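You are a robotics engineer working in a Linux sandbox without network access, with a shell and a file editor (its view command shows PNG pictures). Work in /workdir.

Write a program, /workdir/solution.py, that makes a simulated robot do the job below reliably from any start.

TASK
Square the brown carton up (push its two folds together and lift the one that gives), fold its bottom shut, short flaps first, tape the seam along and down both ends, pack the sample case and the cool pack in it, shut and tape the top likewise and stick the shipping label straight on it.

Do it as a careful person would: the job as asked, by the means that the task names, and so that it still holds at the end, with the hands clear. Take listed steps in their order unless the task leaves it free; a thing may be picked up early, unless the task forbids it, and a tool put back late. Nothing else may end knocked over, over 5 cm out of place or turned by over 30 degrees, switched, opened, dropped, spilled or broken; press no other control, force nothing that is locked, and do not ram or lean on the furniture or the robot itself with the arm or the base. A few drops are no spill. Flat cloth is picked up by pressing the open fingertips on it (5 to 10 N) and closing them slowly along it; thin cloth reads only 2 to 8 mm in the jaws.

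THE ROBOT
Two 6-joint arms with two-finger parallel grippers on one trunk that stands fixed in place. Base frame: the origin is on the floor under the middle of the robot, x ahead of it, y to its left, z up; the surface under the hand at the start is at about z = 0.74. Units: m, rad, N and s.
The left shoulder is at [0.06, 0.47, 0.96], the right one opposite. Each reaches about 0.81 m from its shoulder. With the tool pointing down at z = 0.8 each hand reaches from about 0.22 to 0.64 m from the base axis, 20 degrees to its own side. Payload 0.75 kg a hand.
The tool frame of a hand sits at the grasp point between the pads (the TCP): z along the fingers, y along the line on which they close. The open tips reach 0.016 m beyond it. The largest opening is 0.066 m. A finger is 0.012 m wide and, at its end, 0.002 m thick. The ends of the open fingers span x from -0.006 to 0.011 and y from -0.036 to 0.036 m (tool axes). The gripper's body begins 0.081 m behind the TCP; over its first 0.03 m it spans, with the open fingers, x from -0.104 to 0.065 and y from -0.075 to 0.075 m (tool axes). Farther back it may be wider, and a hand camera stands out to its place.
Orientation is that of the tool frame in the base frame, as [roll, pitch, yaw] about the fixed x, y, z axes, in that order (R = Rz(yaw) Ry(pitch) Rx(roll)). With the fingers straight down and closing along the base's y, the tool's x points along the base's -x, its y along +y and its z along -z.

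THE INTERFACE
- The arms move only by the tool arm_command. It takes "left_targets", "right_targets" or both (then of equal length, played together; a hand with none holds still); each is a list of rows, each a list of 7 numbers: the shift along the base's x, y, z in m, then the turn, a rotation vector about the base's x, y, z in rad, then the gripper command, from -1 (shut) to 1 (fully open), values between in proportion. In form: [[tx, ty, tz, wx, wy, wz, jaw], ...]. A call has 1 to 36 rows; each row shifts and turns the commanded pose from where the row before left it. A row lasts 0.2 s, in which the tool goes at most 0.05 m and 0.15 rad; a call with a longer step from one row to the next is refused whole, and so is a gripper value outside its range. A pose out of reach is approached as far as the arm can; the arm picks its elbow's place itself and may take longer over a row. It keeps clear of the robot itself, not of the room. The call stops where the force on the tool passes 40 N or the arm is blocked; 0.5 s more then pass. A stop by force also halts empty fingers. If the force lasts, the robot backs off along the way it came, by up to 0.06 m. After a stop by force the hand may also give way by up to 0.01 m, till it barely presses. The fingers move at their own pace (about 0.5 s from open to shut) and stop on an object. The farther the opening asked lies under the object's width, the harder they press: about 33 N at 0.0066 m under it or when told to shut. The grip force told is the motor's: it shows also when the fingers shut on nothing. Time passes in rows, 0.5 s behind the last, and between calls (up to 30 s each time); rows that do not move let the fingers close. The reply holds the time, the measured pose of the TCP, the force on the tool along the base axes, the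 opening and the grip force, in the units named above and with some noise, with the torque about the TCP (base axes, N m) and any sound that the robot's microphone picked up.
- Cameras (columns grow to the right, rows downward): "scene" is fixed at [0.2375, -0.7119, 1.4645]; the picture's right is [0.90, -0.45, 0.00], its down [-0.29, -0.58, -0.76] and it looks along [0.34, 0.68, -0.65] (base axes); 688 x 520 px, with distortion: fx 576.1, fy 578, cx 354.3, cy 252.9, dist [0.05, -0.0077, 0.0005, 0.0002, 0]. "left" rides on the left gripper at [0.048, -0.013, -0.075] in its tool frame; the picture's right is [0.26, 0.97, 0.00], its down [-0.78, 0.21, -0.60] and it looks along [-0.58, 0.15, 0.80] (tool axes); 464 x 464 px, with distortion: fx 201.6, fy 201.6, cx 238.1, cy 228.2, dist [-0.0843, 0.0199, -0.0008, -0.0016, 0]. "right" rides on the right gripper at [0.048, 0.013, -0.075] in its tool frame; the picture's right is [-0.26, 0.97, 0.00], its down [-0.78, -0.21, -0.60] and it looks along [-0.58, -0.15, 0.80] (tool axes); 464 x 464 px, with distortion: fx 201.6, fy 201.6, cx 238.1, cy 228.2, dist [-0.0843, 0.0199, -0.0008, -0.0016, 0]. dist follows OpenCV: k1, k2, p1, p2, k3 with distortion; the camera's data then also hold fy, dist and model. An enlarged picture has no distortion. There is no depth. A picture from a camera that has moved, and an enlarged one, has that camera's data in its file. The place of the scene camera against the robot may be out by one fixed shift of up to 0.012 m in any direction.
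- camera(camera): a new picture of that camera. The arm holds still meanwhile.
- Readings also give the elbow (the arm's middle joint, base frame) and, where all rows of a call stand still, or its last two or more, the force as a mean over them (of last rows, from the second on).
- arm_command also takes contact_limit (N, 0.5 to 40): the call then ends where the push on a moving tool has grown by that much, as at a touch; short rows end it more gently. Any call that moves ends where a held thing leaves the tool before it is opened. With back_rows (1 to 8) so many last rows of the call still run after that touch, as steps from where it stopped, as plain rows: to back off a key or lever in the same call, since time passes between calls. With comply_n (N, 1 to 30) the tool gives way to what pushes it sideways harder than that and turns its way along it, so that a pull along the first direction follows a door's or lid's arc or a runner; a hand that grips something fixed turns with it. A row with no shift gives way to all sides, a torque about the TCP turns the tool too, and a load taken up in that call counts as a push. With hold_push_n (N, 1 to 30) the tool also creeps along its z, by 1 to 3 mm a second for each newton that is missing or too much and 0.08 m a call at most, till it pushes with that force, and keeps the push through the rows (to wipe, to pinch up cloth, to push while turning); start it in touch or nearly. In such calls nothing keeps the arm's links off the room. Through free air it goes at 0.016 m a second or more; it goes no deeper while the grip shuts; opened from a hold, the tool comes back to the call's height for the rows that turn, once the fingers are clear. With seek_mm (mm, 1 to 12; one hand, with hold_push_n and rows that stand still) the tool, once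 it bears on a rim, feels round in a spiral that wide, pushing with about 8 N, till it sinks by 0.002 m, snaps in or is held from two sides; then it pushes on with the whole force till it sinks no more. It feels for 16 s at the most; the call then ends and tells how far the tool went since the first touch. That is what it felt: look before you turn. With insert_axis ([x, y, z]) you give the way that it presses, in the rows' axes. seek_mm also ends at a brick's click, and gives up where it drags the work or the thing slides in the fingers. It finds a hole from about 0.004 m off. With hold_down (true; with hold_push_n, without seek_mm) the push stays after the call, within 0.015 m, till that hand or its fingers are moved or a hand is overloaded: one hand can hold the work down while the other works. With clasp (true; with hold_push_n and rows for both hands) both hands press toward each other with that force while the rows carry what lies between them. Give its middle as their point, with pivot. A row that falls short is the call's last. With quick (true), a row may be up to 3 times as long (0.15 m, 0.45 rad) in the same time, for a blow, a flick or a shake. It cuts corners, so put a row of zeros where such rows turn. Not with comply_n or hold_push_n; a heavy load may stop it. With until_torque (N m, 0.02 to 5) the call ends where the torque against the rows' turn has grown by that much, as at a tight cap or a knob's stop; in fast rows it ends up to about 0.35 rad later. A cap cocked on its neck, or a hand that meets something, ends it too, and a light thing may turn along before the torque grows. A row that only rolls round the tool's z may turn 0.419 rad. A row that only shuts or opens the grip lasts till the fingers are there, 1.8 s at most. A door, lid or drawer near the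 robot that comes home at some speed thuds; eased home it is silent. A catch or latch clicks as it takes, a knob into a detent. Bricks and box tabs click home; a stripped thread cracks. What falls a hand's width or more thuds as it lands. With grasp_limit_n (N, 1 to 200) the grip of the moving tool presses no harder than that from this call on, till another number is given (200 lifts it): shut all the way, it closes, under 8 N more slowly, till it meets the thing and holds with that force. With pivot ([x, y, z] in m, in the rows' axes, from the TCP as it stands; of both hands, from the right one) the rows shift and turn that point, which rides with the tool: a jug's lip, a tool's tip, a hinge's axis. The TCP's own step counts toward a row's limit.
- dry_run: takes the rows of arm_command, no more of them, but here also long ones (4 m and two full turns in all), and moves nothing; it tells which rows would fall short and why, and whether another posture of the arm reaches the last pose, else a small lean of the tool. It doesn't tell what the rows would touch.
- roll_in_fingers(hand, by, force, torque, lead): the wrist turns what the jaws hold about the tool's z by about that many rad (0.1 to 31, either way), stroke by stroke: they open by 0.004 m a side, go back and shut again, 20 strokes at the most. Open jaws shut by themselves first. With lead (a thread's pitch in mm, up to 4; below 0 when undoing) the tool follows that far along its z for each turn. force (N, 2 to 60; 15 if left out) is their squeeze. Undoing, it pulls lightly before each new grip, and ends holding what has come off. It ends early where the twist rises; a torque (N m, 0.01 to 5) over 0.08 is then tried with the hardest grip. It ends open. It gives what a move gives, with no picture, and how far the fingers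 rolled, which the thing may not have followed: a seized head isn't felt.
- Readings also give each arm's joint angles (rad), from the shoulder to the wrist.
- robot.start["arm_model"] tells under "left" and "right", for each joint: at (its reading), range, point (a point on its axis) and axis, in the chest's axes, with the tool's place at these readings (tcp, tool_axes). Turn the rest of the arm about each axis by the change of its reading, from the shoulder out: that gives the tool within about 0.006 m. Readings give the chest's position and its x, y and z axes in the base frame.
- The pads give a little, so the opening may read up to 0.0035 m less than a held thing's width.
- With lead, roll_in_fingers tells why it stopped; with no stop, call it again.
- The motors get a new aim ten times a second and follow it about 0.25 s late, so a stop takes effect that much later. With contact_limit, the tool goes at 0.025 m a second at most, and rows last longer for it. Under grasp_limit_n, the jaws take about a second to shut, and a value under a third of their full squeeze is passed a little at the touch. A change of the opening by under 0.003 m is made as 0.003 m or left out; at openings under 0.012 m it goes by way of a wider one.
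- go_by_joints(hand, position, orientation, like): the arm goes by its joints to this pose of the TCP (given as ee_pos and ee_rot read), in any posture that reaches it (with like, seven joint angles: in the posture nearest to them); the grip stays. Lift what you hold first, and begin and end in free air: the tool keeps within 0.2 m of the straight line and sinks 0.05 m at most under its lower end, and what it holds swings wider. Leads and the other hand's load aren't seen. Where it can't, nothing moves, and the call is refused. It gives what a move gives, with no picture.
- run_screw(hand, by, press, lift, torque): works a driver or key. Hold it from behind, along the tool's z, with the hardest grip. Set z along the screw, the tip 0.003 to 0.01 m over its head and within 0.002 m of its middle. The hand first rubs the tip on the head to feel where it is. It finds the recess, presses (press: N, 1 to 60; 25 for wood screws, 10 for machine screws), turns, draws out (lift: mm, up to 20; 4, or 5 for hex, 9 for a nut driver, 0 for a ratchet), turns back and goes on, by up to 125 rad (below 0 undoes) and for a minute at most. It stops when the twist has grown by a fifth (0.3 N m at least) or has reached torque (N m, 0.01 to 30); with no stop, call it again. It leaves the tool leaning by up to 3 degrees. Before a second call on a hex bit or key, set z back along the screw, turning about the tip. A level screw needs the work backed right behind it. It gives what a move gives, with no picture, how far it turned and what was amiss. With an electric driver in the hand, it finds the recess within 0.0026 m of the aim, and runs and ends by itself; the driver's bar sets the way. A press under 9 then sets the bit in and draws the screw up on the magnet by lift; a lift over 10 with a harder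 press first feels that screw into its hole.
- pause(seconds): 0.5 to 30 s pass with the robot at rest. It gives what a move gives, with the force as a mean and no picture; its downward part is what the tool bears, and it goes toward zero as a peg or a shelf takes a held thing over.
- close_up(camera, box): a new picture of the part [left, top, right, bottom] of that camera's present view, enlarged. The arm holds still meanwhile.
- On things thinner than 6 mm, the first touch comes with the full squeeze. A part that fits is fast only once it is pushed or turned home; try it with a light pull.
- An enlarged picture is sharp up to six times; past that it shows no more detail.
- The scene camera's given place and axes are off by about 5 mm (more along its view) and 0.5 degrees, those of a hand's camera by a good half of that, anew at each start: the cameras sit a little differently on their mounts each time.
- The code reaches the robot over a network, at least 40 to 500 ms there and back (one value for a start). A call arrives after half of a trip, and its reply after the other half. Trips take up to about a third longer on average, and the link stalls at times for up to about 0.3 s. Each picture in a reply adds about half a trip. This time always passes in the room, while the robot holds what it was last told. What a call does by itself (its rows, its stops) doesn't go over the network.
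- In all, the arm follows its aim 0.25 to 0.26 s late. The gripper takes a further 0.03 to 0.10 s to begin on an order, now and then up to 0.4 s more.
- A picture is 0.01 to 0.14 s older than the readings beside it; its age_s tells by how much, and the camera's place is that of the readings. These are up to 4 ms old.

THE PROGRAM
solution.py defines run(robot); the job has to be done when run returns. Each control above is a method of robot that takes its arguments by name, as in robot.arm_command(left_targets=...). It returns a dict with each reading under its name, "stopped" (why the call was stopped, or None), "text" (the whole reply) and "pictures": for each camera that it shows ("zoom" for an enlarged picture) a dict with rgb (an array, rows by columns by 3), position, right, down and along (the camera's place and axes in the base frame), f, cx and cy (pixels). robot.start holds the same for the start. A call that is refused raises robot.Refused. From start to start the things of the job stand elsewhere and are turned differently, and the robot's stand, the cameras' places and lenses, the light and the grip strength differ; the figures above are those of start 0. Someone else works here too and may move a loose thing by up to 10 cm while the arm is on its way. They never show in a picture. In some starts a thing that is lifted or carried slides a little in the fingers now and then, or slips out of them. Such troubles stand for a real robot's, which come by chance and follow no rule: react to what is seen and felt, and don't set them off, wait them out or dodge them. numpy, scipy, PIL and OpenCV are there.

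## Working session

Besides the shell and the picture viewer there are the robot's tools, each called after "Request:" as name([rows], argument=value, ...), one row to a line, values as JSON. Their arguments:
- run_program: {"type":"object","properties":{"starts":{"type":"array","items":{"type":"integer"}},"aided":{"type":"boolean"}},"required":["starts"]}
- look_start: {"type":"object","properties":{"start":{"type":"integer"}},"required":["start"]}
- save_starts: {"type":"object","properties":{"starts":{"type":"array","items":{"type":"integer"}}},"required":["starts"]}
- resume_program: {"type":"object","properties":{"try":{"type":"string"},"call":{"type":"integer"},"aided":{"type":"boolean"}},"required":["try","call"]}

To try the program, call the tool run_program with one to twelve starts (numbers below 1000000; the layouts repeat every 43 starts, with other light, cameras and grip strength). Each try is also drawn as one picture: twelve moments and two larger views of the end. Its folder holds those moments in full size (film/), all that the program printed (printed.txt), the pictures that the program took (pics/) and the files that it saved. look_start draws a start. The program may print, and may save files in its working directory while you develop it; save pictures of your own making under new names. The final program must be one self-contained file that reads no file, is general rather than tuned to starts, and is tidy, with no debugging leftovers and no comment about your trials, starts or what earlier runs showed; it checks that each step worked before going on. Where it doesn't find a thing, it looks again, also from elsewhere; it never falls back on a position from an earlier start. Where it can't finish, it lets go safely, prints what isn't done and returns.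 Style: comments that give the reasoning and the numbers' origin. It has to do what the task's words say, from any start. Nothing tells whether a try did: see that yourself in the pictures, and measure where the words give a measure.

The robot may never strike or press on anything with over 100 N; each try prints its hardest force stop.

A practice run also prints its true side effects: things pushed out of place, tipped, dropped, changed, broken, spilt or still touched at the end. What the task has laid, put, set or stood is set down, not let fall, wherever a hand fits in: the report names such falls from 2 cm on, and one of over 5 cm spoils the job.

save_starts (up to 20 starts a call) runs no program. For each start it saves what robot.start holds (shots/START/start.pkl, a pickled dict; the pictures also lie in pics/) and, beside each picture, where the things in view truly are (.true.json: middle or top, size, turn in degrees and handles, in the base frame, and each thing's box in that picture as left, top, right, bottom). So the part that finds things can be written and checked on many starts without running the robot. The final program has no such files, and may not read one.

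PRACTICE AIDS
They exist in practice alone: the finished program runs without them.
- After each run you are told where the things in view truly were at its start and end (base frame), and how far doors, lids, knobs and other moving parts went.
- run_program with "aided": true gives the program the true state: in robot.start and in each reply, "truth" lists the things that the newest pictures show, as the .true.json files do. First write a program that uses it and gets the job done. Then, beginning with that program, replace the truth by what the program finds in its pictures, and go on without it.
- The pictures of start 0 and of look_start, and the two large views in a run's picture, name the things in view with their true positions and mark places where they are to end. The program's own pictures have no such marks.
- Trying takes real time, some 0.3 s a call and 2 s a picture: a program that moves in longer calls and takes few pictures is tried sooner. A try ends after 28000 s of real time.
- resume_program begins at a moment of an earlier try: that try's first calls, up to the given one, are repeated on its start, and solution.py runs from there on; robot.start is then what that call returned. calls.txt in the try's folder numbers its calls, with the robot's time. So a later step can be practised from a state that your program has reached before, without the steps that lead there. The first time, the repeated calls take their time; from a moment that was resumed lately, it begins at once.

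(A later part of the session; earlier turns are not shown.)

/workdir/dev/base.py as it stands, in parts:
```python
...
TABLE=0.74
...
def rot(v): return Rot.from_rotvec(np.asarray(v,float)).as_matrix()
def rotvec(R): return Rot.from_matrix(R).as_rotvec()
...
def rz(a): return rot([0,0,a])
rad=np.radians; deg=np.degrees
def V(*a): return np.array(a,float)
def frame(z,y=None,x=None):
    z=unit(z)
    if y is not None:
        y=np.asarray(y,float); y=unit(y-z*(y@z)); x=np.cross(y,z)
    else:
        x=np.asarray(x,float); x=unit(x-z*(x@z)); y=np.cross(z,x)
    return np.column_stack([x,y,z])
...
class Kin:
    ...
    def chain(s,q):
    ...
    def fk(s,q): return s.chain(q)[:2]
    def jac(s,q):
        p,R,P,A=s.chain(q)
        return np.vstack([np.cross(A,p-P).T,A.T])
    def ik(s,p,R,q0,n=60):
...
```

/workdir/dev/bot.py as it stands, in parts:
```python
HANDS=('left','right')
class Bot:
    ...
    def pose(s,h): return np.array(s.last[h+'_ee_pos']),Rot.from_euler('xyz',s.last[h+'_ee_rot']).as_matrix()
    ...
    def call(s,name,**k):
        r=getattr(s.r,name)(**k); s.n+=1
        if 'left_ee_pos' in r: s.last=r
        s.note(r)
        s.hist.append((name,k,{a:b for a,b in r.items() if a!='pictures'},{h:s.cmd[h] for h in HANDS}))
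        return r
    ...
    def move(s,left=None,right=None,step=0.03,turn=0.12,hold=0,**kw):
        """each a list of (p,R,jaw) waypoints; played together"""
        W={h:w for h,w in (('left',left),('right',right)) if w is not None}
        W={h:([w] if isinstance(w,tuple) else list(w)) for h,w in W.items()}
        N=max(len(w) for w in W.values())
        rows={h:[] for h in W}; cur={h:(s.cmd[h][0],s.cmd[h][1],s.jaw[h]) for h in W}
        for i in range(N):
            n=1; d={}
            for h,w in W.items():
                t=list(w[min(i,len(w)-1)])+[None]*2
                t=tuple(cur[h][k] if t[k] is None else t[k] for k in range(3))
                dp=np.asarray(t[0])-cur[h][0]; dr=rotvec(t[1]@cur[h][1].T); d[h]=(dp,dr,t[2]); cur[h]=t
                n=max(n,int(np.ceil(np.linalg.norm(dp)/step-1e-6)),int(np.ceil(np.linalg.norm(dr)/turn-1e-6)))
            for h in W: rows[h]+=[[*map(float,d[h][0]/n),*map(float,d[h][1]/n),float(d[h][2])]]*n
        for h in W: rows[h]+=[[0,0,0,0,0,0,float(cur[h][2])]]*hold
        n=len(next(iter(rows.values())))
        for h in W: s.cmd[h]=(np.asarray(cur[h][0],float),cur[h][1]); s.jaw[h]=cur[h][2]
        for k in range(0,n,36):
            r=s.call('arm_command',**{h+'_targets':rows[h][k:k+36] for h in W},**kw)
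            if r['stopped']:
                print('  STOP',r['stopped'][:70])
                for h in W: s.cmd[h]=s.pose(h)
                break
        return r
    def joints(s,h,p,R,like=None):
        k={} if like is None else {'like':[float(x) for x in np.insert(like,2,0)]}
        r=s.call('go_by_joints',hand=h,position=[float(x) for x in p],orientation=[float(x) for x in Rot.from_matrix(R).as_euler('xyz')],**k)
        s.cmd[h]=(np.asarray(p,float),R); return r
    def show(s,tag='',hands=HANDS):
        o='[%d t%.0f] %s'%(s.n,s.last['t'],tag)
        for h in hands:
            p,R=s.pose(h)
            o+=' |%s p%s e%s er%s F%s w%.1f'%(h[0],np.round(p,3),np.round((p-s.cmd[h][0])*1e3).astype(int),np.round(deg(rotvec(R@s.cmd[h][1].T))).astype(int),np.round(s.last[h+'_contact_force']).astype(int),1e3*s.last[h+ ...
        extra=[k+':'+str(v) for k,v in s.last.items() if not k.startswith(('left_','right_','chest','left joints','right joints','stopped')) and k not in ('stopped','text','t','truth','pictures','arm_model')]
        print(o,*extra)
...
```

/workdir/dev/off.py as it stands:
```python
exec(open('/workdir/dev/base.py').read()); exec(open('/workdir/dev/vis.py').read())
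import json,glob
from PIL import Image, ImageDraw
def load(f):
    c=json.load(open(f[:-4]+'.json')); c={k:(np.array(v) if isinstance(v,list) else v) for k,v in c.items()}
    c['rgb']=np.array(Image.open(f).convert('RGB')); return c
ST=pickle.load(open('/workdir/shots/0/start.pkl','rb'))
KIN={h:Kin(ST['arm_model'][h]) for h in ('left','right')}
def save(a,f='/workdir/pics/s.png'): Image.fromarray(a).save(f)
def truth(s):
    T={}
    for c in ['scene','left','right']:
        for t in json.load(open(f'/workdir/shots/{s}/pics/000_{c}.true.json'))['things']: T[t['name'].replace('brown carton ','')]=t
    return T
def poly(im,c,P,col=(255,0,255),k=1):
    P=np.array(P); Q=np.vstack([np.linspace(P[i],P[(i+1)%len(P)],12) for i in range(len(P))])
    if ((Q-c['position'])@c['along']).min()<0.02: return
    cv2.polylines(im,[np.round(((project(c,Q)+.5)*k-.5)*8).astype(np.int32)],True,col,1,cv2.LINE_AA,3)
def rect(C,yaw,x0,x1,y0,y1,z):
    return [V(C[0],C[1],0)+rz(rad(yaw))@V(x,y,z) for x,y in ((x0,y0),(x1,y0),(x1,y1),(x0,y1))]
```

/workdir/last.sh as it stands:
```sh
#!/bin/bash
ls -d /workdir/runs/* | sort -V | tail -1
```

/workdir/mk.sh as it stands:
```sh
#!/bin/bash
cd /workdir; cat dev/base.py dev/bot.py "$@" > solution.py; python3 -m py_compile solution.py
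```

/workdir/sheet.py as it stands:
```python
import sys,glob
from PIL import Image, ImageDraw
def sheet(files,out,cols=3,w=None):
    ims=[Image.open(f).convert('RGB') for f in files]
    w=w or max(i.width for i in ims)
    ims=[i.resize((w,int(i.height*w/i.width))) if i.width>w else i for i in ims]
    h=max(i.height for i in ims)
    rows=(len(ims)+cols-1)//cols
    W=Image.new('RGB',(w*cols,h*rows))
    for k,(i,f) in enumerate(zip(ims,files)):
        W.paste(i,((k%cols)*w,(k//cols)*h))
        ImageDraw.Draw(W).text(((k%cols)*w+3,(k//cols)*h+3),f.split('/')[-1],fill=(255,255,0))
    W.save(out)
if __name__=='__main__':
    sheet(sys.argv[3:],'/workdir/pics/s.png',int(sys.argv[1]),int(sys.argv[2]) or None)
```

View /workdir/pics/s.png

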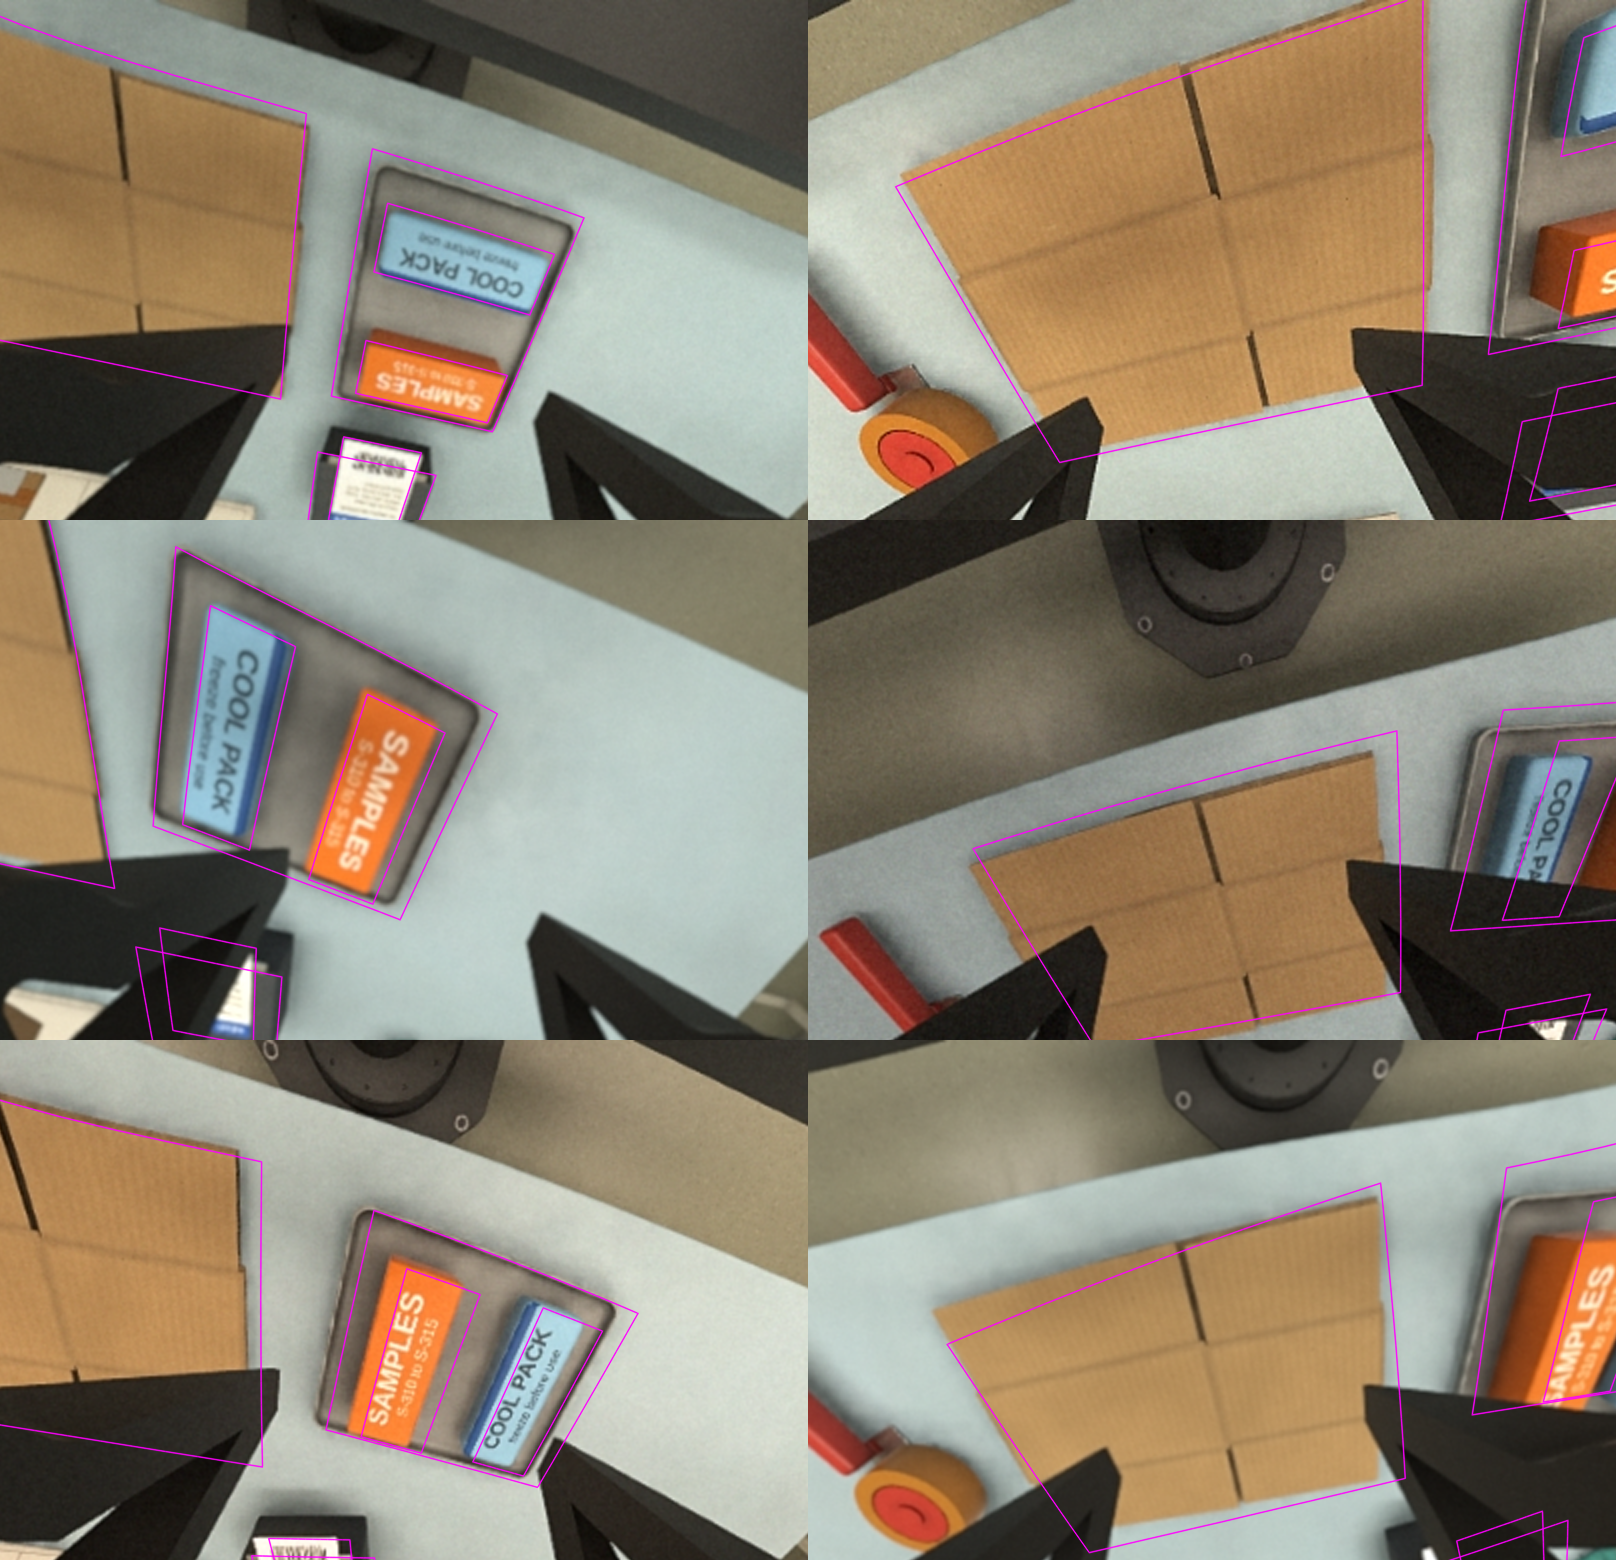

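```bash
cd /workdir
python3 - <<'E'
s=open('/workdir/dev/bot.py').read()
old=s[s.index("        for h in W: s.cmd[h]=(np.asarray"):s.index("    def joints(")]
new='''        return s.play(rows,**kw)
    def play(s,rows,**kw):
        n=len(next(iter(rows.values()))); s.halted=False
        for k in range(0,n,36):
            part={h:rows[h][k:k+36] for h in rows}
            r=s.call('arm_command',**{h+'_targets':part[h] for h in rows},**kw)
            short=[l for l in r['text'].split('\\n') if 'out of reach' in l]
            m=re.search(r'row (\\d+)',r['stopped'] or (short[0] if short else ''))
            if r['stopped'] or short: print('  STOP',(r['stopped'] or '')[:200 if 'as was asked' not in (r['stopped'] or '') else 32],short); s.halted=True
            for h in rows:
                p,R=s.cmd[h]
                for i,row in enumerate(part[h]):
                    d=np.array(row[:3]); f=1
                    if m and i==int(m[1])-1 and d@d>0: f=np.clip((s.pose(h)[0]-p)@d/(d@d),-30,1)
                    p=p+f*d; R=rot(max(f,0)*np.array(row[3:6]))@R; s.jaw[h]=row[6]
                    if m and i==int(m[1])-1: break
                if s.halted and (not m or 'row\\'s line' not in r['text']): p,R=s.pose(h)
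                s.cmd[h]=(p,R)
            s.hist[-1][3].update(s.cmd)
            if s.halted: break
        return r
'''
s=s.replace(old,new).replace("s.cmd[h]=(np.asarray(p,float),R); return r","s.cmd[h]=(np.asarray(p,float),R); s.hist[-1][3].update(s.cmd); return r")
s='import re\n'+s
open('/workdir/dev/bot.py','w').write(s)
E
cat > dev/e4.py <<'E'
def main(b):
    DOWN=frame([0,0,-1],y=[0,1,0])
    b.joints('right',V(.38,-.2,.92),DOWN); b.show('j'); print(b.last['text'])
    b.joints('left',V(.38,.2,.92),DOWN); b.show('j')
    qs={h:b.kin[h].ik(*b.cmd[h],b.q(h))[0] for h in HANDS}
    for amp in [0.006]*5+[-0.006]*7+[0.03,0.03,0,0,-0.03,-0.03,0.1,0,-0.1,0]:
        for h in HANDS: qs[h]=qs[h]+amp*V(1,-1,1,1,-1,1)
        b.move(**{h:b.kin[h].fk(qs[h]) for h in HANDS})
        print(amp,*[(np.round((b.q(h)-qs[h])*1e3).astype(int), np.round(b.kin[h].jac(b.q(h)).T@np.r_[b.last[h+'_contact_force'],b.last[h+'_wrist_torque']],1)) for h in ['right']],np.round((b.q('left')-qs['left'])*1e3).astype(int))
E
./mk.sh dev/e4.py; python3 - <<'E'
exec(open('/workdir/dev/off.py').read())
H=pickle.load(open('runs/010_start24/hist.pkl','rb'))
for h,off in (('left',V(-0.0008,-0.0009,0.006,0.0141,-0.0081,-0.0009)),('right',V(0.0009,0.0016,0.0091,-0.0182,-0.011,-0.0075))):
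    K=KIN[h]; E=[];T=[]
    for i,(n,k,r,cmd) in enumerate(H[:45]):
        if n!='arm_command': continue
        q=np.array(r[h+'_joint angles'])[J]; qc,e=K.ik(cmd[h][0]+off[:3],cmd[h][1]@rot(off[3:]),q)
        E.append(q-qc); T.append(K.jac(q).T@np.r_[r[h+'_contact_force'],r[h+'_wrist_torque']])
    E=np.array(E);T=np.array(T)
    for j in range(6): print(h,j,np.polyfit(E[:,j],T[:,j],1),np.corrcoef(E[:,j],T[:,j])[0,1],T[:,j].std())
E
```

```text
left 0 [15.3757  0.0453] 0.3006768862402861 0.2797858631543017
left 1 [24.1321  0.2232] 0.38165366696938113 0.6567648219382323
left 2 [108.9829  -0.3039] 0.7997857433636547 1.2707027098741392
left 3 [ 2.8494 -0.0688] 0.17220925362640505 0.13831915072188716
left 4 [-13.4418  -0.0318] -0.10679659648861833 0.7399982573487517
left 5 [-0.6238 -0.0012] -0.17919513816598986 0.03079214919467571
right 0 [8.8595 0.0558] 0.1839552639723913 0.2519992929264287
right 1 [28.6925  1.1027] 0.2976403531613895 1.10616508755489
right 2 [116.3973  -0.0235] 0.865926041499279 1.6789068238677187
right 3 [17.3451 -0.0945] 0.6006652832129056 0.2529421146338147
right 4 [-27.6331   0.4576] -0.23006018998059288 0.8939332760181692
right 5 [ 1.5131 -0.0346] 0.22581213826304147 0.05225495474222847
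```

Request:
run_program(starts=[24])

```text
start 24: the program ran to its end; ended at 22 s after 24 calls; force stops 0; side effects: none; picture: runs/011_start24/film.png
truly, at the start (base frame, m): brown carton middle [0.367, -0.028, 0.742], turned -90.0 degrees; sample case middle [0.414, 0.22, 0.771], turned -90.0 degrees; brown carton inside top [0.322, -0.028, 0.816], turned -90.0 degrees; cool pack middle [0.31, 0.22, 0.761], turned -90.0 degrees; shipping label middle [0.536, 0.19, 0.815], turned -90.0 degrees; brown carton left wall middle [0.367, 0.005, 0.748], turned to 2.0 degrees (shut 90.0, open 0.0); brown carton left bottom flap middle [0.283, 0.005, 0.748], turned to 0.0 degrees (shut 90.0, open 0.0); brown carton front bottom flap middle [0.279, -0.028, 0.742], turned to 0.0 degrees (shut 90.0, open 0.0); brown carton back wall middle [0.367, -0.173, 0.751], turned to 178.0 degrees (shut 90.0, open 0.0); brown carton left top flap middle [0.451, 0.005, 0.748], turned to 0.0 degrees (shut 90.0, open 0.0); brown carton back bottom flap middle [0.279, -0.173, 0.751], turned to 0.0 degrees (shut 90.0, open 0.0); brown carton front top flap middle [0.455, -0.028, 0.742], turned to 0.0 degrees (shut 90.0, open 0.0); brown carton back top flap middle [0.455, -0.173, 0.751], turned to 0.0 degrees (shut 90.0, open 0.0); cold goods tray middle [0.362, 0.22, 0.748], turned -90.0 degrees; label feeder middle [0.562, 0.19, 0.777], turned -90.0 degrees; red tape gun middle [0.407, -0.4, 0.769], turned 0.0 degrees
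truly, at the end (base frame, m): brown carton middle [0.367, -0.028, 0.742], turned -90.0 degrees; sample case middle [0.414, 0.22, 0.771], turned -90.0 degrees; brown carton inside top [0.322, -0.028, 0.816], turned -90.0 degrees; cool pack middle [0.31, 0.22, 0.761], turned -90.0 degrees; shipping label middle [0.536, 0.19, 0.815], turned -90.0 degrees; brown carton back wall middle [0.367, -0.173, 0.751], turned to 178.0 degrees (shut 90.0, open 0.0); cold goods tray middle [0.362, 0.22, 0.748], turned -90.0 degrees; brown carton back top flap middle [0.455, -0.173, 0.751], turned to 0.0 degrees (shut 90.0, open 0.0); brown carton back bottom flap middle [0.279, -0.173, 0.751], turned to 0.0 degrees (shut 90.0, open 0.0); label feeder middle [0.562, 0.19, 0.777], turned -90.0 degrees; red tape gun middle [0.407, -0.4, 0.769], turned 0.0 degrees; brown carton front top flap middle [0.455, -0.028, 0.742], turned to 0.0 degrees (shut 90.0, open 0.0); brown carton left wall middle [0.367, 0.005, 0.748], turned to 2.0 degrees (shut 90.0, open 0.0); brown carton left top flap middle [0.451, 0.005, 0.748], turned to 0.0 degrees (shut 90.0, open 0.0); brown carton front bottom flap middle [0.279, -0.028, 0.742], turned to 0.0 degrees (shut 90.0, open 0.0); brown carton left bottom flap middle [0.283, 0.005, 0.748], turned to 0.0 degrees (shut 90.0, open 0.0)
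truly, parts that move: brown carton left wall turns from 90 (shut) to 0 (open) degrees: 2 at the start, 2 to 2 on the way, 2 at the end; brown carton left bottom flap turns from 90 (shut) to 0 (open) degrees: 0 at the start, 0 to 0 on the way, 0 at the end; brown carton front bottom flap turns from 90 (shut) to 0 (open) degrees: 0 at the start, 0 to 0 on the way, 0 at the end; brown carton back wall turns from 90 (shut) to 0 (open) degrees: 178 at the start, 178 to 178 on the way, 178 at the end; brown carton left top flap turns from 90 (shut) to 0 (open) degrees: 0 at the start, 0 to 0 on the way, 0 at the end; brown carton back bottom flap turns from 90 (shut) to 0 (open) degrees: 0 at the start, 0 to 0 on the way, 0 at the end; brown carton front top flap turns from 90 (shut) to 0 (open) degrees: 0 at the start, 0 to 0 on the way, 0 at the end; brown carton back top flap turns from 90 (shut) to 0 (open) degrees: 0 at the start, 0 to 0 on the way, 0 at the end
```

```bash
cd /workdir; L=$(./last.sh); echo $L; grep -v "^left_\|^right_\|^chest" $L/log.txt | sed 's/array//g'
```

```text
/workdir/runs/011_start24
[1 t2] j |l p[0.307 0.176 1.059] e[0 0 0] er[0 0 0] F[ 1 -2  1] w65.9 |r p[ 0.379 -0.201  0.908] e[ -1  -1 -12] er[-1  2  0] F[ 4  4 -1] w65.9
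t: 1.5
[2 t3] j |l p[0.379 0.201 0.918] e[-1  1 -2] er[0 0 0] F[0 0 2] w65.9 |r p[ 0.378 -0.201  0.908] e[ -2  -1 -12] er[-1  2  0] F[ 5  4 -1] w65.9
0.006 (([-5, 27,  4, -5, -1, -4]), ([ 0. ,  0.2, -1.5, -0.1, -1. , -0. ])) [-4  9  4 -5  0 -6]
0.006 (([-3, 29,  0, -3, -1, -3]), ([ 0.2, -0.3, -2. ,  0.1, -1.2, -0. ])) [-3 15  0 -3  6 -2]
0.006 (([-3, 32, -2, -2,  2, -1]), ([-0.2, -0. , -1.5, -0.1, -0.9, -0. ])) [-2 21 -2 -5  4 -2]
0.006 (([-6, 31, -3, -2,  3, -7]), ([-0.2,  0.1, -1.7, -0.2, -1.1, -0. ])) [-6 26 -3  1  6 -3]
0.006 (([-1, 33, -4, -5,  5, -4]), ([ 0.2,  0.2, -1.8, -0. , -1.3, -0.1])) [-1 32 -4 -1  7  1]
-0.006 (([ 1, 24,  7,  5, -3,  0]), ([-0. ,  0.1, -0.4,  0. , -0.5,  0. ])) [ 3 24  4  3 -3  6]
-0.006 (([ 2, 16, 13, -2, -5,  3]), ([ 0.2,  0.5,  0.6,  0.1,  0.1, -0. ])) [-2 18 10  4 -5 -4]
-0.006 (([ 1, 10, 18,  3, -9,  4]), ([0.2, 0.6, 1.2, 0.2, 0.5, 0.1])) [ 1 12 12  3  1  0]
-0.006 (([ 3,  4, 18,  3, -7,  1]), ([0.2, 1. , 2. , 0.1, 0.8, 0. ])) [ 3  8 10  0  2  6]
-0.006 (([ 2,  3, 17, -1, -6,  2]), ([-0.1,  0.3,  1.6,  0. ,  0.9, -0. ])) [ 4  3 12 -1 -2  7]
-0.006 (([ 1,  1, 18,  3, -5,  2]), ([-0.1,  0.5,  2. , -0. ,  1. ,  0. ])) [ 1  4 11  3  1  6]
-0.006 (([ 2,  4, 16,  4,  0,  5]), ([0.1, 0.4, 1.9, 0.1, 1.1, 0. ])) [ 2  2 14  2 -4  1]
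0.03 (([-5, 27,  5,  0,  2, -8]), ([-0.1, -0.2, -1.9, -0.1, -1.2, -0. ])) [-3 28  3 -5  0 -8]
0.03 (([ -5,  29,   6,  -2,  -1, -11]), ([-0.2,  0. , -1.7, -0.1, -1. , -0. ])) [ 0 25 -4 -5 11  2]
0 (([ -5,  27,   8,  -2,  -1, -11]), ([-0.2,  0.4, -1.3, -0.1, -0.9, -0. ])) [ 0 25 -3 -2  9  2]
0 (([ -5,  27,   8,  -2,  -1, -11]), ([ 0. ,  0.1, -1.7, -0. , -1.1, -0.1])) [ 0 25 -3 -2  9  2]
-0.03 (([ -3,  -3,  31,   2, -16,  -2]), ([0.1, 0.5, 1.6, 0.1, 0.8, 0. ])) [-2  2  8  0  7  3]
-0.03 (([  0,  -5,  33,   2, -14,   7]), ([-0.1,  0.4,  1.9, -0. ,  1. ,  0. ])) [-1 -2 16  1  2  1]
0.1 (([-5, 22,  8, -3,  6, -8]), ([-0.2,  0.4, -1.6, -0.1, -1.2, -0. ])) [ -4  32 -11  -5  14  -3]
0 (([-5, 20, 10, -2,  4, -6]), ([-0.2,  0.2, -1.9, -0.1, -1.3, -0. ])) [-4 30 -9 -3 14 -3]
-0.1 (([-3,  2, 19,  4, -4,  1]), ([0.6, 0.7, 1.9, 0.4, 0.9, 0. ])) [ 2  5 12  4 -4  3]
0 (([-3,  4, 17,  2, -2,  1]), ([0.1, 0.4, 1.8, 0.1, 0.9, 0. ])) [ 2  5 12  4 -4  3]
```

```bash
cd /workdir; cat > dev/fit1.py <<'E'
exec(open('/workdir/dev/off.py').read())
D=[]
def levers(K,q):
    p,R,P,A=K.chain(q); w=P[4]
    return np.array([(np.cross(c-P,[0,0,-1.])*A).sum(1) for c in (w+.08*R[:,2],p-.07*R[:,0])])
for ri,(run,N,i0) in enumerate((('010_start24',45,0),('011_start24',99,2))):
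  H=pickle.load(open(f'runs/{run}/hist.pkl','rb'))
  for hi,h in enumerate(('left','right')):
    K=KIN[h]; S0=pickle.load(open('shots/24/start.pkl','rb'))
    p=np.array(S0[h+'_ee_pos']); R=Rot.from_euler('xyz',S0[h+'_ee_rot']).as_matrix(); qc=np.array(S0[h+'_joint angles'])[J]
    if i0: p,R=H[1][3][h]
    d=[]
    for i,(n,k,r,cmd) in enumerate(H[:N]):
        if n!='arm_command' or h+'_targets' not in k: continue
        qc,e=K.ik(p,R,qc);path=[qc]
        for row in k[h+'_targets']:
            p=p+row[:3]; R=rot(row[3:6])@R; qc,e=K.ik(p,R,qc); path.append(qc)
        q=np.array(r[h+'_joint angles'])[J]
        d.append((np.array(path),q,R,np.linalg.inv(K.jac(qc)),levers(K,q),(ri==0 and i>5)*(1 if hi else .4),K.jac(q)))
    D.append((d,hi if ri==0 else None))
def res(x,pr=False):
    fr=np.abs(x[:6]); out=[];car=[]
    for d,k in D:
        e=np.zeros(6)
        for path,q,R,ji,g,ld,Jm in d:
            for dq in np.diff(path,axis=0): e=np.clip(e-dq,-fr,fr)
            o=np.zeros(6) if k is None else x[18+6*k:24+6*k]
            r=q-(path[-1]+ji@np.r_[o[:3],R@o[3:]]+e+g[0]*x[6:12]+ld*g[1]*x[12:18]); out.append(r); car.append(Jm@r)
    return (np.array(out),np.array(car)) if pr else np.r_[np.ravel(out),1e-2*x[6:18]]
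s=least_squares(res,np.r_[np.ones(6)*.01,np.zeros(24)],loss='soft_l1',f_scale=.004)
r,c=res(s.x,1)
print('fric',s.x[:6],'\ngrav',s.x[6:12],'\nload',s.x[12:18],'\noff',s.x[18:],'\nrms mrad',r.std(0)*1e3,'cart',c.std(0)*1e3)
E
python3 dev/fit1.py
```

```text
fric [-0.0023  0.011   0.0087  0.0037  0.0043  0.0038] 
grav [ 0.      0.0371  0.0261  0.0999 -0.0082 -0.0042] 
load [0.     0.015  0.0094 0.0362 0.0241 0.423 ] 
off [-0.0006 -0.0008  0.0073  0.0131 -0.0109 -0.0007  0.0003  0.0015  0.0088 -0.0186 -0.0106 -0.0074] 
rms mrad [4.107  4.7933 5.9296 4.5502 5.2477 5.9419] cart [1.0268 1.217  1.6966 3.5008 4.323  3.0865]
```

```bash
cd /workdir; cat > dev/bot.py <<'E'
import re
HANDS=('left','right')
FRIC=V(.0025,.011,.009,.004,.0045,.004)
SAG=V(0,.037,.026,.06,0,0)
SOFT=V(.015,.0042,.0042,.025,.008,.08)
DOWN=frame([0,0,-1],y=[0,1,0])
class Bot:
    def __init__(s,robot):
        s.r=robot; s.last=robot.start; s.n=0; s.T={}
        st=pickle.load(open('/workdir/shots/0/start.pkl','rb'))
        s.kin={h:Kin(st['arm_model'][h]) for h in HANDS}
        s.cmd={h:s.pose(h) for h in HANDS}; s.goal=dict(s.cmd); s.qd={h:s.q(h) for h in HANDS}
        s.side={h:np.zeros(6) for h in HANDS}; s.load={h:(0,V(0,0,0)) for h in HANDS}
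        s.jaw={h:1. for h in HANDS}; s.states={}
        s.note(robot.start); s.hist=[]; s.mem={}
    KEEP=('cmd','goal','qd','side','load','jaw','n','mem','scene')
    def snap(s): s.states[s.n]=pickle.dumps({k:getattr(s,k,None) for k in s.KEEP})
    def restore(s,run,n):
        s.states={k:v for k,v in pickle.load(open(f'/workdir/runs/{run}/states.pkl','rb')).items() if k<=n}
        for k,v in pickle.loads(s.states[n]).items(): setattr(s,k,v)
    def note(s,r):
        if r.get('truth'):
            s.T={}
            for t in r['truth']: s.T[t['name'].replace('brown carton ','')]=t
    def pose(s,h): return np.array(s.last[h+'_ee_pos']),Rot.from_euler('xyz',s.last[h+'_ee_rot']).as_matrix()
    def q(s,h): return np.array(s.last[h+'_joint angles'])[J]
    def call(s,name,**k):
        s.snap()
        r=getattr(s.r,name)(**k); s.n+=1
        if 'left_ee_pos' in r: s.last=r
        s.note(r)
        s.hist.append((name,k,{a:b for a,b in r.items() if a!='pictures'},dict(s.cmd)))
        return r
    def pic(s,cam='scene'):
        return s.call('camera',camera=cam)['pictures'][cam]
    def zoom(s,cam,box): return s.call('close_up',camera=cam,box=[int(b) for b in box])['pictures']['zoom']
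    def zoom_at(s,p,half=0.2,cam='scene'):
        if getattr(s,'scene',None) is None: s.scene={k:v for k,v in (s.r.start['pictures'].get('scene') or s.pic()).items() if k!='rgb'}
        c=s.scene; d=np.asarray(p)-c['position']; z=d@c['along']
        u=c['cx']+c['f']*(d@c['right'])/z; v=c['cy']+c['f']*(d@c['down'])/z; w=half*c['f']/z
        return s.zoom(cam,[max(0,u-w*1.33),max(0,v-w),min(688,u+w*1.33),min(520,v+w)])
    def aim(s,h,q,side):
        K=s.kin[h]; p,R,P,A=K.chain(q)
        lever=lambda c:(np.cross(c-P,[0,0,-1.])*A).sum(1)
        w,c=s.load[h]
        return K.fk(q+FRIC*side-SAG*lever(P[4]+.08*R[:,2])-SOFT*w*lever(p+R@c))
    def move(s,left=None,right=None,step=0.03,turn=0.11,hold=0,**kw):
        """each a list of (p,R,jaw) waypoints; played together"""
        W={h:w for h,w in (('left',left),('right',right)) if w is not None}
        W={h:([w] if isinstance(w,tuple) else list(w)) for h,w in W.items()}
        N=max(len(w) for w in W.values())
        path={h:[] for h in W}; cur={h:(*s.goal[h],s.jaw[h]) for h in W}
        for i in range(N):
            n=1; d={}
            for h,w in W.items():
                t=list(w[min(i,len(w)-1)])+[None]*2
                t=tuple(cur[h][k] if t[k] is None else t[k] for k in range(3))
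                dp=np.asarray(t[0])-cur[h][0]; dr=rotvec(t[1]@cur[h][1].T); d[h]=(cur[h],dp,dr,t[2]); cur[h]=t
                n=max(n,int(np.ceil(np.linalg.norm(dp)/step-1e-6)),int(np.ceil(np.linalg.norm(dr)/turn-1e-6)))
            for h,(c,dp,dr,j) in d.items(): path[h]+=[(c[0]+dp*f,rot(dr*f)@c[1],j) for f in np.arange(1,n+1)/n]
        plan={}
        for h in W:
            path[h]+=[path[h][-1]]*hold
            q=s.qd[h]; side=s.side[h]; cmd=s.cmd[h]; plan[h]=[(None,cmd,s.goal[h],q,side)]; worst=(0,9)
            for p,R,j in path[h]:
                q1,e=s.kin[h].ik(p,R,q); side=np.clip(side+(q1-q)/0.004,-1,1); q=q1
                worst=(max(worst[0],e),min(worst[1],abs(q[4])))
                c=s.aim(h,q,side); dp=c[0]-cmd[0]; dr=rotvec(c[1]@cmd[1].T)
                dp*=min(1,.0499/(np.linalg.norm(dp)+1e-9)); dr*=min(1,.1499/(np.linalg.norm(dr)+1e-9))
                cmd=(cmd[0]+dp,rot(dr)@cmd[1])
                plan[h].append(([*map(float,dp),*map(float,dr),float(j)],cmd,(p,R),q,side))
            if worst[0]>1e-3 or worst[1]<.15: print('  IK',h,np.round(worst,3),q)
        n=len(path[h]); s.halted=False
        for k in range(1,n+1,36):
            r=s.call('arm_command',**{h+'_targets':[x[0] for x in plan[h][k:k+36]] for h in W},**kw)
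            short=[l for l in r['text'].split('\n') if 'out of reach' in l]; why=r['stopped'] or ''
            m=re.search(r'row (\d+)',why or (short[0] if short else ''))
            s.halted=bool(why or short)
            if s.halted: print('  STOP',why[:250 if 'as was asked' not in why else 32],short)
            for h in W:
                i=min(n,k+35,k+int(m[1])-1 if m else 9999); a,c=plan[h][i-1],plan[h][i]
                s.cmd[h],s.goal[h],s.qd[h],s.side[h]=c[1:]; s.jaw[h]=c[0][6]
                if s.halted:
                    d=np.array(c[0][:3]); f=np.clip((s.pose(h)[0]-a[1][0])@d/(d@d+1e-12),0,1)
                    s.cmd[h]=(a[1][0]+f*d,rot(f*np.array(c[0][3:6]))@a[1][1])
                    if 'row\'s line' not in r['text']: s.cmd[h]=s.pose(h)
                    d=c[2][0]-a[2][0]; f=(s.pose(h)[0]-a[2][0])@d/(d@d+1e-12)
                    s.goal[h]=(a[2][0]+f*d,rot(np.clip(f,0,1)*rotvec(c[2][1]@a[2][1].T))@a[2][1]) if 'as was asked' in why else s.pose(h)
                    s.qd[h]=s.kin[h].ik(*s.goal[h],s.q(h))[0]
            if s.halted: break
        return r
    def joints(s,h,p,R,like=None):
        k={} if like is None else {'like':[float(x) for x in np.insert(like,2,0)]}
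        r=s.call('go_by_joints',hand=h,position=[float(x) for x in p],orientation=[float(x) for x in Rot.from_matrix(R).as_euler('xyz')],**k)
        s.goal[h]=s.cmd[h]=(np.asarray(p,float),R); s.qd[h]=s.kin[h].ik(p,R,s.q(h))[0]; s.side[h]=np.zeros(6); return r
    def show(s,tag='',hands=HANDS):
        o='[%d t%.0f] %s'%(s.n,s.last['t'],tag)
        for h in hands:
            p,R=s.pose(h)
            o+=' |%s p%s e%s er%s F%s w%.1f'%(h[0],np.round(p,3),np.round((p-s.goal[h][0])*1e3).astype(int),np.round(deg(rotvec(R@s.goal[h][1].T))).astype(int),np.round(s.last[h+'_contact_force']).astype(int),1e3*s.last[h+'_grip_width'])
        extra=[l[:150] for l in s.last['text'].split('\n') if not l.startswith(('left','right','chest','t:','stopped'))]
        print(re.sub(r' +',' ',o).replace('[ ','['),*extra)
    def carton(s):
        o='    '
        c=s.T.get('brown carton')
        if c: o+='C%s yaw%d tilt%s '%(c['centre'],c['yaw'],c['tilt'])
        for k,t in sorted(s.T.items()):
            if 'now' in t: o+=''.join(w[0] for w in k.split()[:2])+':%d '%t['now']
        print(o)
def run(robot):
    sys.stdout=open('log.txt','w',buffering=1)
    b=Bot(robot)
    try: main(b)
    finally:
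        b.snap(); pickle.dump(b.hist,open('hist.pkl','wb')); pickle.dump(b.states,open('states.pkl','wb'))
E
cat > dev/e2.py <<'E'
def main(b):
    C=V(.367,-.028,TABLE); Rc=rz(rad(-90))
    P=lambda x,y,z: C+Rc@V(x,y,z)
    tip=lambda p,R,j=None: (p-0.016*R[:,2],R,j)
    RL=Rc@frame([0.4,0,-1],y=[0,1,0]); RR=Rc@frame([-0.6,0,-1],y=[0,-1,0])
    b.joints('left',P(-.125,0,.2),RL); b.joints('right',P(.275,0,.2),RR)
    b.move(left=tip(P(-.118,0,.03),RL,-0.2),right=tip(P(.268,0,.03),RR,-0.2)); b.show('over')
    z={}
    for h,x,R in (('left',-.118,RL),('right',.268,RR)):
        b.move(**{h:tip(P(x,0,-.02),R)},contact_limit=4); b.show('down',[h]); z[h]=b.pose(h)[0][2]+.016*R[2,2]-TABLE
    print(z)
    b.move(left=tip(P(-.118,0,z['left']+.002),RL),right=tip(P(.268,0,z['right']+.002),RR)); b.show('up')
    b.move(left=tip(P(-.108,0,z['left']+.002),RL),right=tip(P(.245,0,z['right']+.002),RR),step=.005); b.show('in'); b.carton()
    for ths in ([5,10,15],[25,35,45],[55,65,75],[82,90],[100,110]):
        W=[]
        for th in rad(ths):
            r=0.138-0.02*min(1,th/0.5)
            W.append(tip(P(.105+r*np.cos(th)+0.008*np.sin(th),0,z['right']+r*np.sin(th)),RR))
        b.move(right=W,step=0.01); b.show(str(ths[-1])); b.zoom_at(P(.05,0,.05)); b.carton()
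    b.move(right=tip(P(.19,0,.13),RR),step=0.01); b.show('back'); b.zoom_at(P(.05,0,.05)); b.carton()
    b.move(right=tip(P(.27,0,.13),RR),step=0.01); b.show('back'); b.carton()
    for i in range(2): b.call('pause',seconds=5); b.carton()
E
./mk.sh dev/e2.py; cat > res.sh <<'E'
#!/bin/bash
cd /workdir; L=$(./last.sh); echo $L $(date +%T); cat $L/log.txt; tail -n 8 $L/printed.txt | grep -v '^$'; python3 sheet.py ${1:-3} ${2:-450} $(ls $L/pics/*.png | grep -v /000_) 2>/dev/null
E
chmod +x res.sh
```

```text
(no output)
```

Request:
run_program(starts=[24], aided=true)

```text
start 24: the program ran to its end; ended at 40 s after 22 calls; force stops 0; side effects: none; picture: runs/012_start24/film.png
truly, at the start (base frame, m): brown carton middle [0.367, -0.028, 0.742], turned -90.0 degrees; sample case middle [0.414, 0.22, 0.771], turned -90.0 degrees; brown carton inside top [0.322, -0.028, 0.816], turned -90.0 degrees; cool pack middle [0.31, 0.22, 0.761], turned -90.0 degrees; shipping label middle [0.536, 0.19, 0.815], turned -90.0 degrees; brown carton left wall middle [0.367, 0.005, 0.748], turned to 2.0 degrees (shut 90.0, open 0.0); brown carton left bottom flap middle [0.283, 0.005, 0.748], turned to 0.0 degrees (shut 90.0, open 0.0); brown carton front bottom flap middle [0.279, -0.028, 0.742], turned to 0.0 degrees (shut 90.0, open 0.0); brown carton back wall middle [0.367, -0.173, 0.751], turned to 178.0 degrees (shut 90.0, open 0.0); brown carton left top flap middle [0.451, 0.005, 0.748], turned to 0.0 degrees (shut 90.0, open 0.0); brown carton back bottom flap middle [0.279, -0.173, 0.751], turned to 0.0 degrees (shut 90.0, open 0.0); brown carton front top flap middle [0.455, -0.028, 0.742], turned to 0.0 degrees (shut 90.0, open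 0.0); brown carton back top flap middle [0.455, -0.173, 0.751], turned to 0.0 degrees (shut 90.0, open 0.0); cold goods tray middle [0.362, 0.22, 0.748], turned -90.0 degrees; label feeder middle [0.562, 0.19, 0.777], turned -90.0 degrees; red tape gun middle [0.407, -0.4, 0.769], turned 0.0 degrees
truly, at the end (base frame, m): brown carton middle [0.366, -0.019, 0.742], turned -89.0 degrees; sample case middle [0.414, 0.22, 0.771], turned -90.0 degrees; brown carton inside top [0.321, -0.02, 0.816], turned -89.0 degrees; cool pack middle [0.31, 0.22, 0.761], turned -90.0 degrees; shipping label middle [0.536, 0.19, 0.815], turned -90.0 degrees; brown carton left wall middle [0.365, 0.014, 0.748], turned to 2.0 degrees (shut 90.0, open 0.0); brown carton left top flap middle [0.449, 0.015, 0.748], turned to 0.0 degrees (shut 90.0, open 0.0); brown carton left bottom flap middle [0.281, 0.012, 0.748], turned to 0.0 degrees (shut 90.0, open 0.0); brown carton front top flap middle [0.453, -0.018, 0.742], turned to 0.0 degrees (shut 90.0, open 0.0); cold goods tray middle [0.362, 0.22, 0.748], turned -90.0 degrees; brown carton front bottom flap middle [0.278, -0.02, 0.742], turned to 0.0 degrees (shut 90.0, open 0.0); red tape gun middle [0.407, -0.4, 0.769], turned 0.0 degrees; brown carton right wall middle [0.369, -0.197, 0.744], turned to 2.0 degrees (shut 90.0, open 0.0); brown carton right bottom flap middle [0.285, -0.198, 0.744], turned to -0.0 degrees (shut 90.0, open 0.0); brown carton back wall middle [0.368, -0.164, 0.751], turned to 178.0 degrees (shut 90.0, open 0.0); brown carton right top flap middle [0.452, -0.195, 0.744], turned to -0.0 degrees (shut 90.0, open 0.0)
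truly, parts that move: brown carton left wall turns from 90 (shut) to 0 (open) degrees: 2 at the start, 2 to 2 on the way, 2 at the end; brown carton left bottom flap turns from 90 (shut) to 0 (open) degrees: 0 at the start, 0 to 0 on the way, 0 at the end; brown carton front bottom flap turns from 90 (shut) to 0 (open) degrees: 0 at the start, 0 to 0 on the way, 0 at the end; brown carton back wall turns from 90 (shut) to 0 (open) degrees: 178 at the start, 178 to 178 on the way, 178 at the end; brown carton left top flap turns from 90 (shut) to 0 (open) degrees: 0 at the start, 0 to 0 on the way, 0 at the end; brown carton back bottom flap turns from 90 (shut) to 0 (open) degrees: 0 at the start, 0 to 0 on the way, 0 at the end; brown carton front top flap turns from 90 (shut) to 0 (open) degrees: 0 at the start, 0 to 0 on the way, 0 at the end; brown carton back top flap turns from 90 (shut) to 0 (open) degrees: 0 at the start, 0 to 0 on the way, 0 at the end
```

```bash
/workdir/res.sh
```

```text
/workdir/runs/012_start24 06:28:45
[3 t7] over |l p[0.366 0.096 0.783] e[-1 0 -2] er[0 0 0] F[1 -2 2] w25.9 |r p[0.364 -0.307 0.782] e[-3 -3 -2] er[0 0 0] F[2 0 3] w25.9
  STOP stopped in row 2 (left hand): th []
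[4 t9] down |l p[0.365 0.098 0.757] e[-2 2 0] er[0 1 0] F[0 1 3] w25.6
  STOP stopped in row 2 (right hand): t []
[5 t11] down |r p[0.366 -0.306 0.759] e[-1 -2 0] er[0 0 0] F[-3 -1 5] w25.6
{'left': np.float64(0.002544372945835871), 'right': np.float64(0.0051801131885993446)}
[6 t12] up |l p[0.366 0.095 0.759] e[-1 -1 0] er[0 0 0] F[0 0 -4] w25.9 |r p[0.368 -0.305 0.762] e[1 -1 1] er[0 0 0] F[-1 -1 -4] w25.9
[7 t13] in |l p[0.367 0.086 0.766] e[0 0 6] er[0 0 0] F[-3 3 0] w25.9 |r p[0.369 -0.283 0.764] e[2 -2 3] er[0 -1 0] F[-3 -1 2] w25.9
    C[0.366, -0.02, 0.742] yaw-89 tilt0 bb:0 bt:0 bw:178 fb:0 ft:0 lb:0 lt:0 lw:2 
[8 t15] 15 |l p[0.367 0.086 0.766] e[0 0 6] er[0 0 0] F[-3 4 1] w25.9 |r p[0.37 -0.269 0.795] e[2 -2 3] er[0 -1 0] F[-1 -1 -4] w25.9
    C[0.366, -0.019, 0.742] yaw-89 tilt0 bb:0 bt:0 bw:178 fb:0 ft:0 lb:0 lt:0 lw:2 
[10 t17] 45 |l p[0.367 0.086 0.766] e[0 0 7] er[0 0 0] F[-3 3 0] w25.9 |r p[0.368 -0.232 0.846] e[1 -2 4] er[0 0 0] F[-1 0 -3] w25.9
    C[0.366, -0.019, 0.742] yaw-89 tilt0 bb:0 bt:0 bw:178 fb:0 ft:0 lb:0 lt:0 lw:2 
[12 t19] 75 |l p[0.368 0.085 0.766] e[1 -1 7] er[0 0 0] F[-2 2 1] w25.9 |r p[0.368 -0.182 0.878] e[1 -3 5] er[0 -1 0] F[-5 -3 0] w25.9
    C[0.366, -0.019, 0.742] yaw-89 tilt0 bb:0 bt:0 bw:178 fb:0 ft:0 lb:0 lt:0 lw:2 
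[14 t21] 90 |l p[0.368 0.085 0.766] e[1 -1 7] er[0 0 0] F[-2 1 1] w25.9 |r p[0.368 -0.152 0.882] e[1 -2 5] er[0 -1 0] F[-4 -4 1] w25.9
    C[0.366, -0.019, 0.742] yaw-89 tilt0 bb:0 bt:0 bw:178 fb:0 ft:0 lb:0 lt:0 lw:2 
[16 t23] 110 |l p[0.368 0.085 0.766] e[1 -1 7] er[0 0 0] F[-2 2 0] w25.9 |r p[0.369 -0.11 0.874] e[2 -2 5] er[0 -1 0] F[-4 -3 1] w25.9
    C[0.366, -0.019, 0.742] yaw-89 tilt0 bb:0 bt:0 bw:178 fb:0 ft:0 lb:0 lt:0 lw:2 
[18 t26] back |l p[0.368 0.085 0.766] e[1 -1 6] er[0 0 0] F[-1 2 1] w25.9 |r p[0.367 -0.228 0.888] e[0 -1 4] er[0 0 0] F[4 3 -1] w25.9
    C[0.366, -0.019, 0.742] yaw-89 tilt0 bb:0 bt:0 bw:178 fb:0 ft:0 lb:0 lt:0 lw:2 
[20 t28] back |l p[0.368 0.084 0.766] e[1 -1 6] er[0 0 0] F[0 2 0] w25.9 |r p[0.367 -0.307 0.887] e[0 -1 3] er[0 -1 0] F[5 2 -3] w25.9
    C[0.366, -0.019, 0.742] yaw-89 tilt0 bb:0 bt:0 bw:178 fb:0 ft:0 lb:0 lt:0 lw:2 
    C[0.366, -0.019, 0.742] yaw-89 tilt0 bb:0 bt:0 bw:178 fb:0 ft:0 lb:0 lt:0 lw:2 
    C[0.366, -0.019, 0.742] yaw-89 tilt0 bb:0 bt:0 bw:178 fb:0 ft:0 lb:0 lt:0 lw:2 
```

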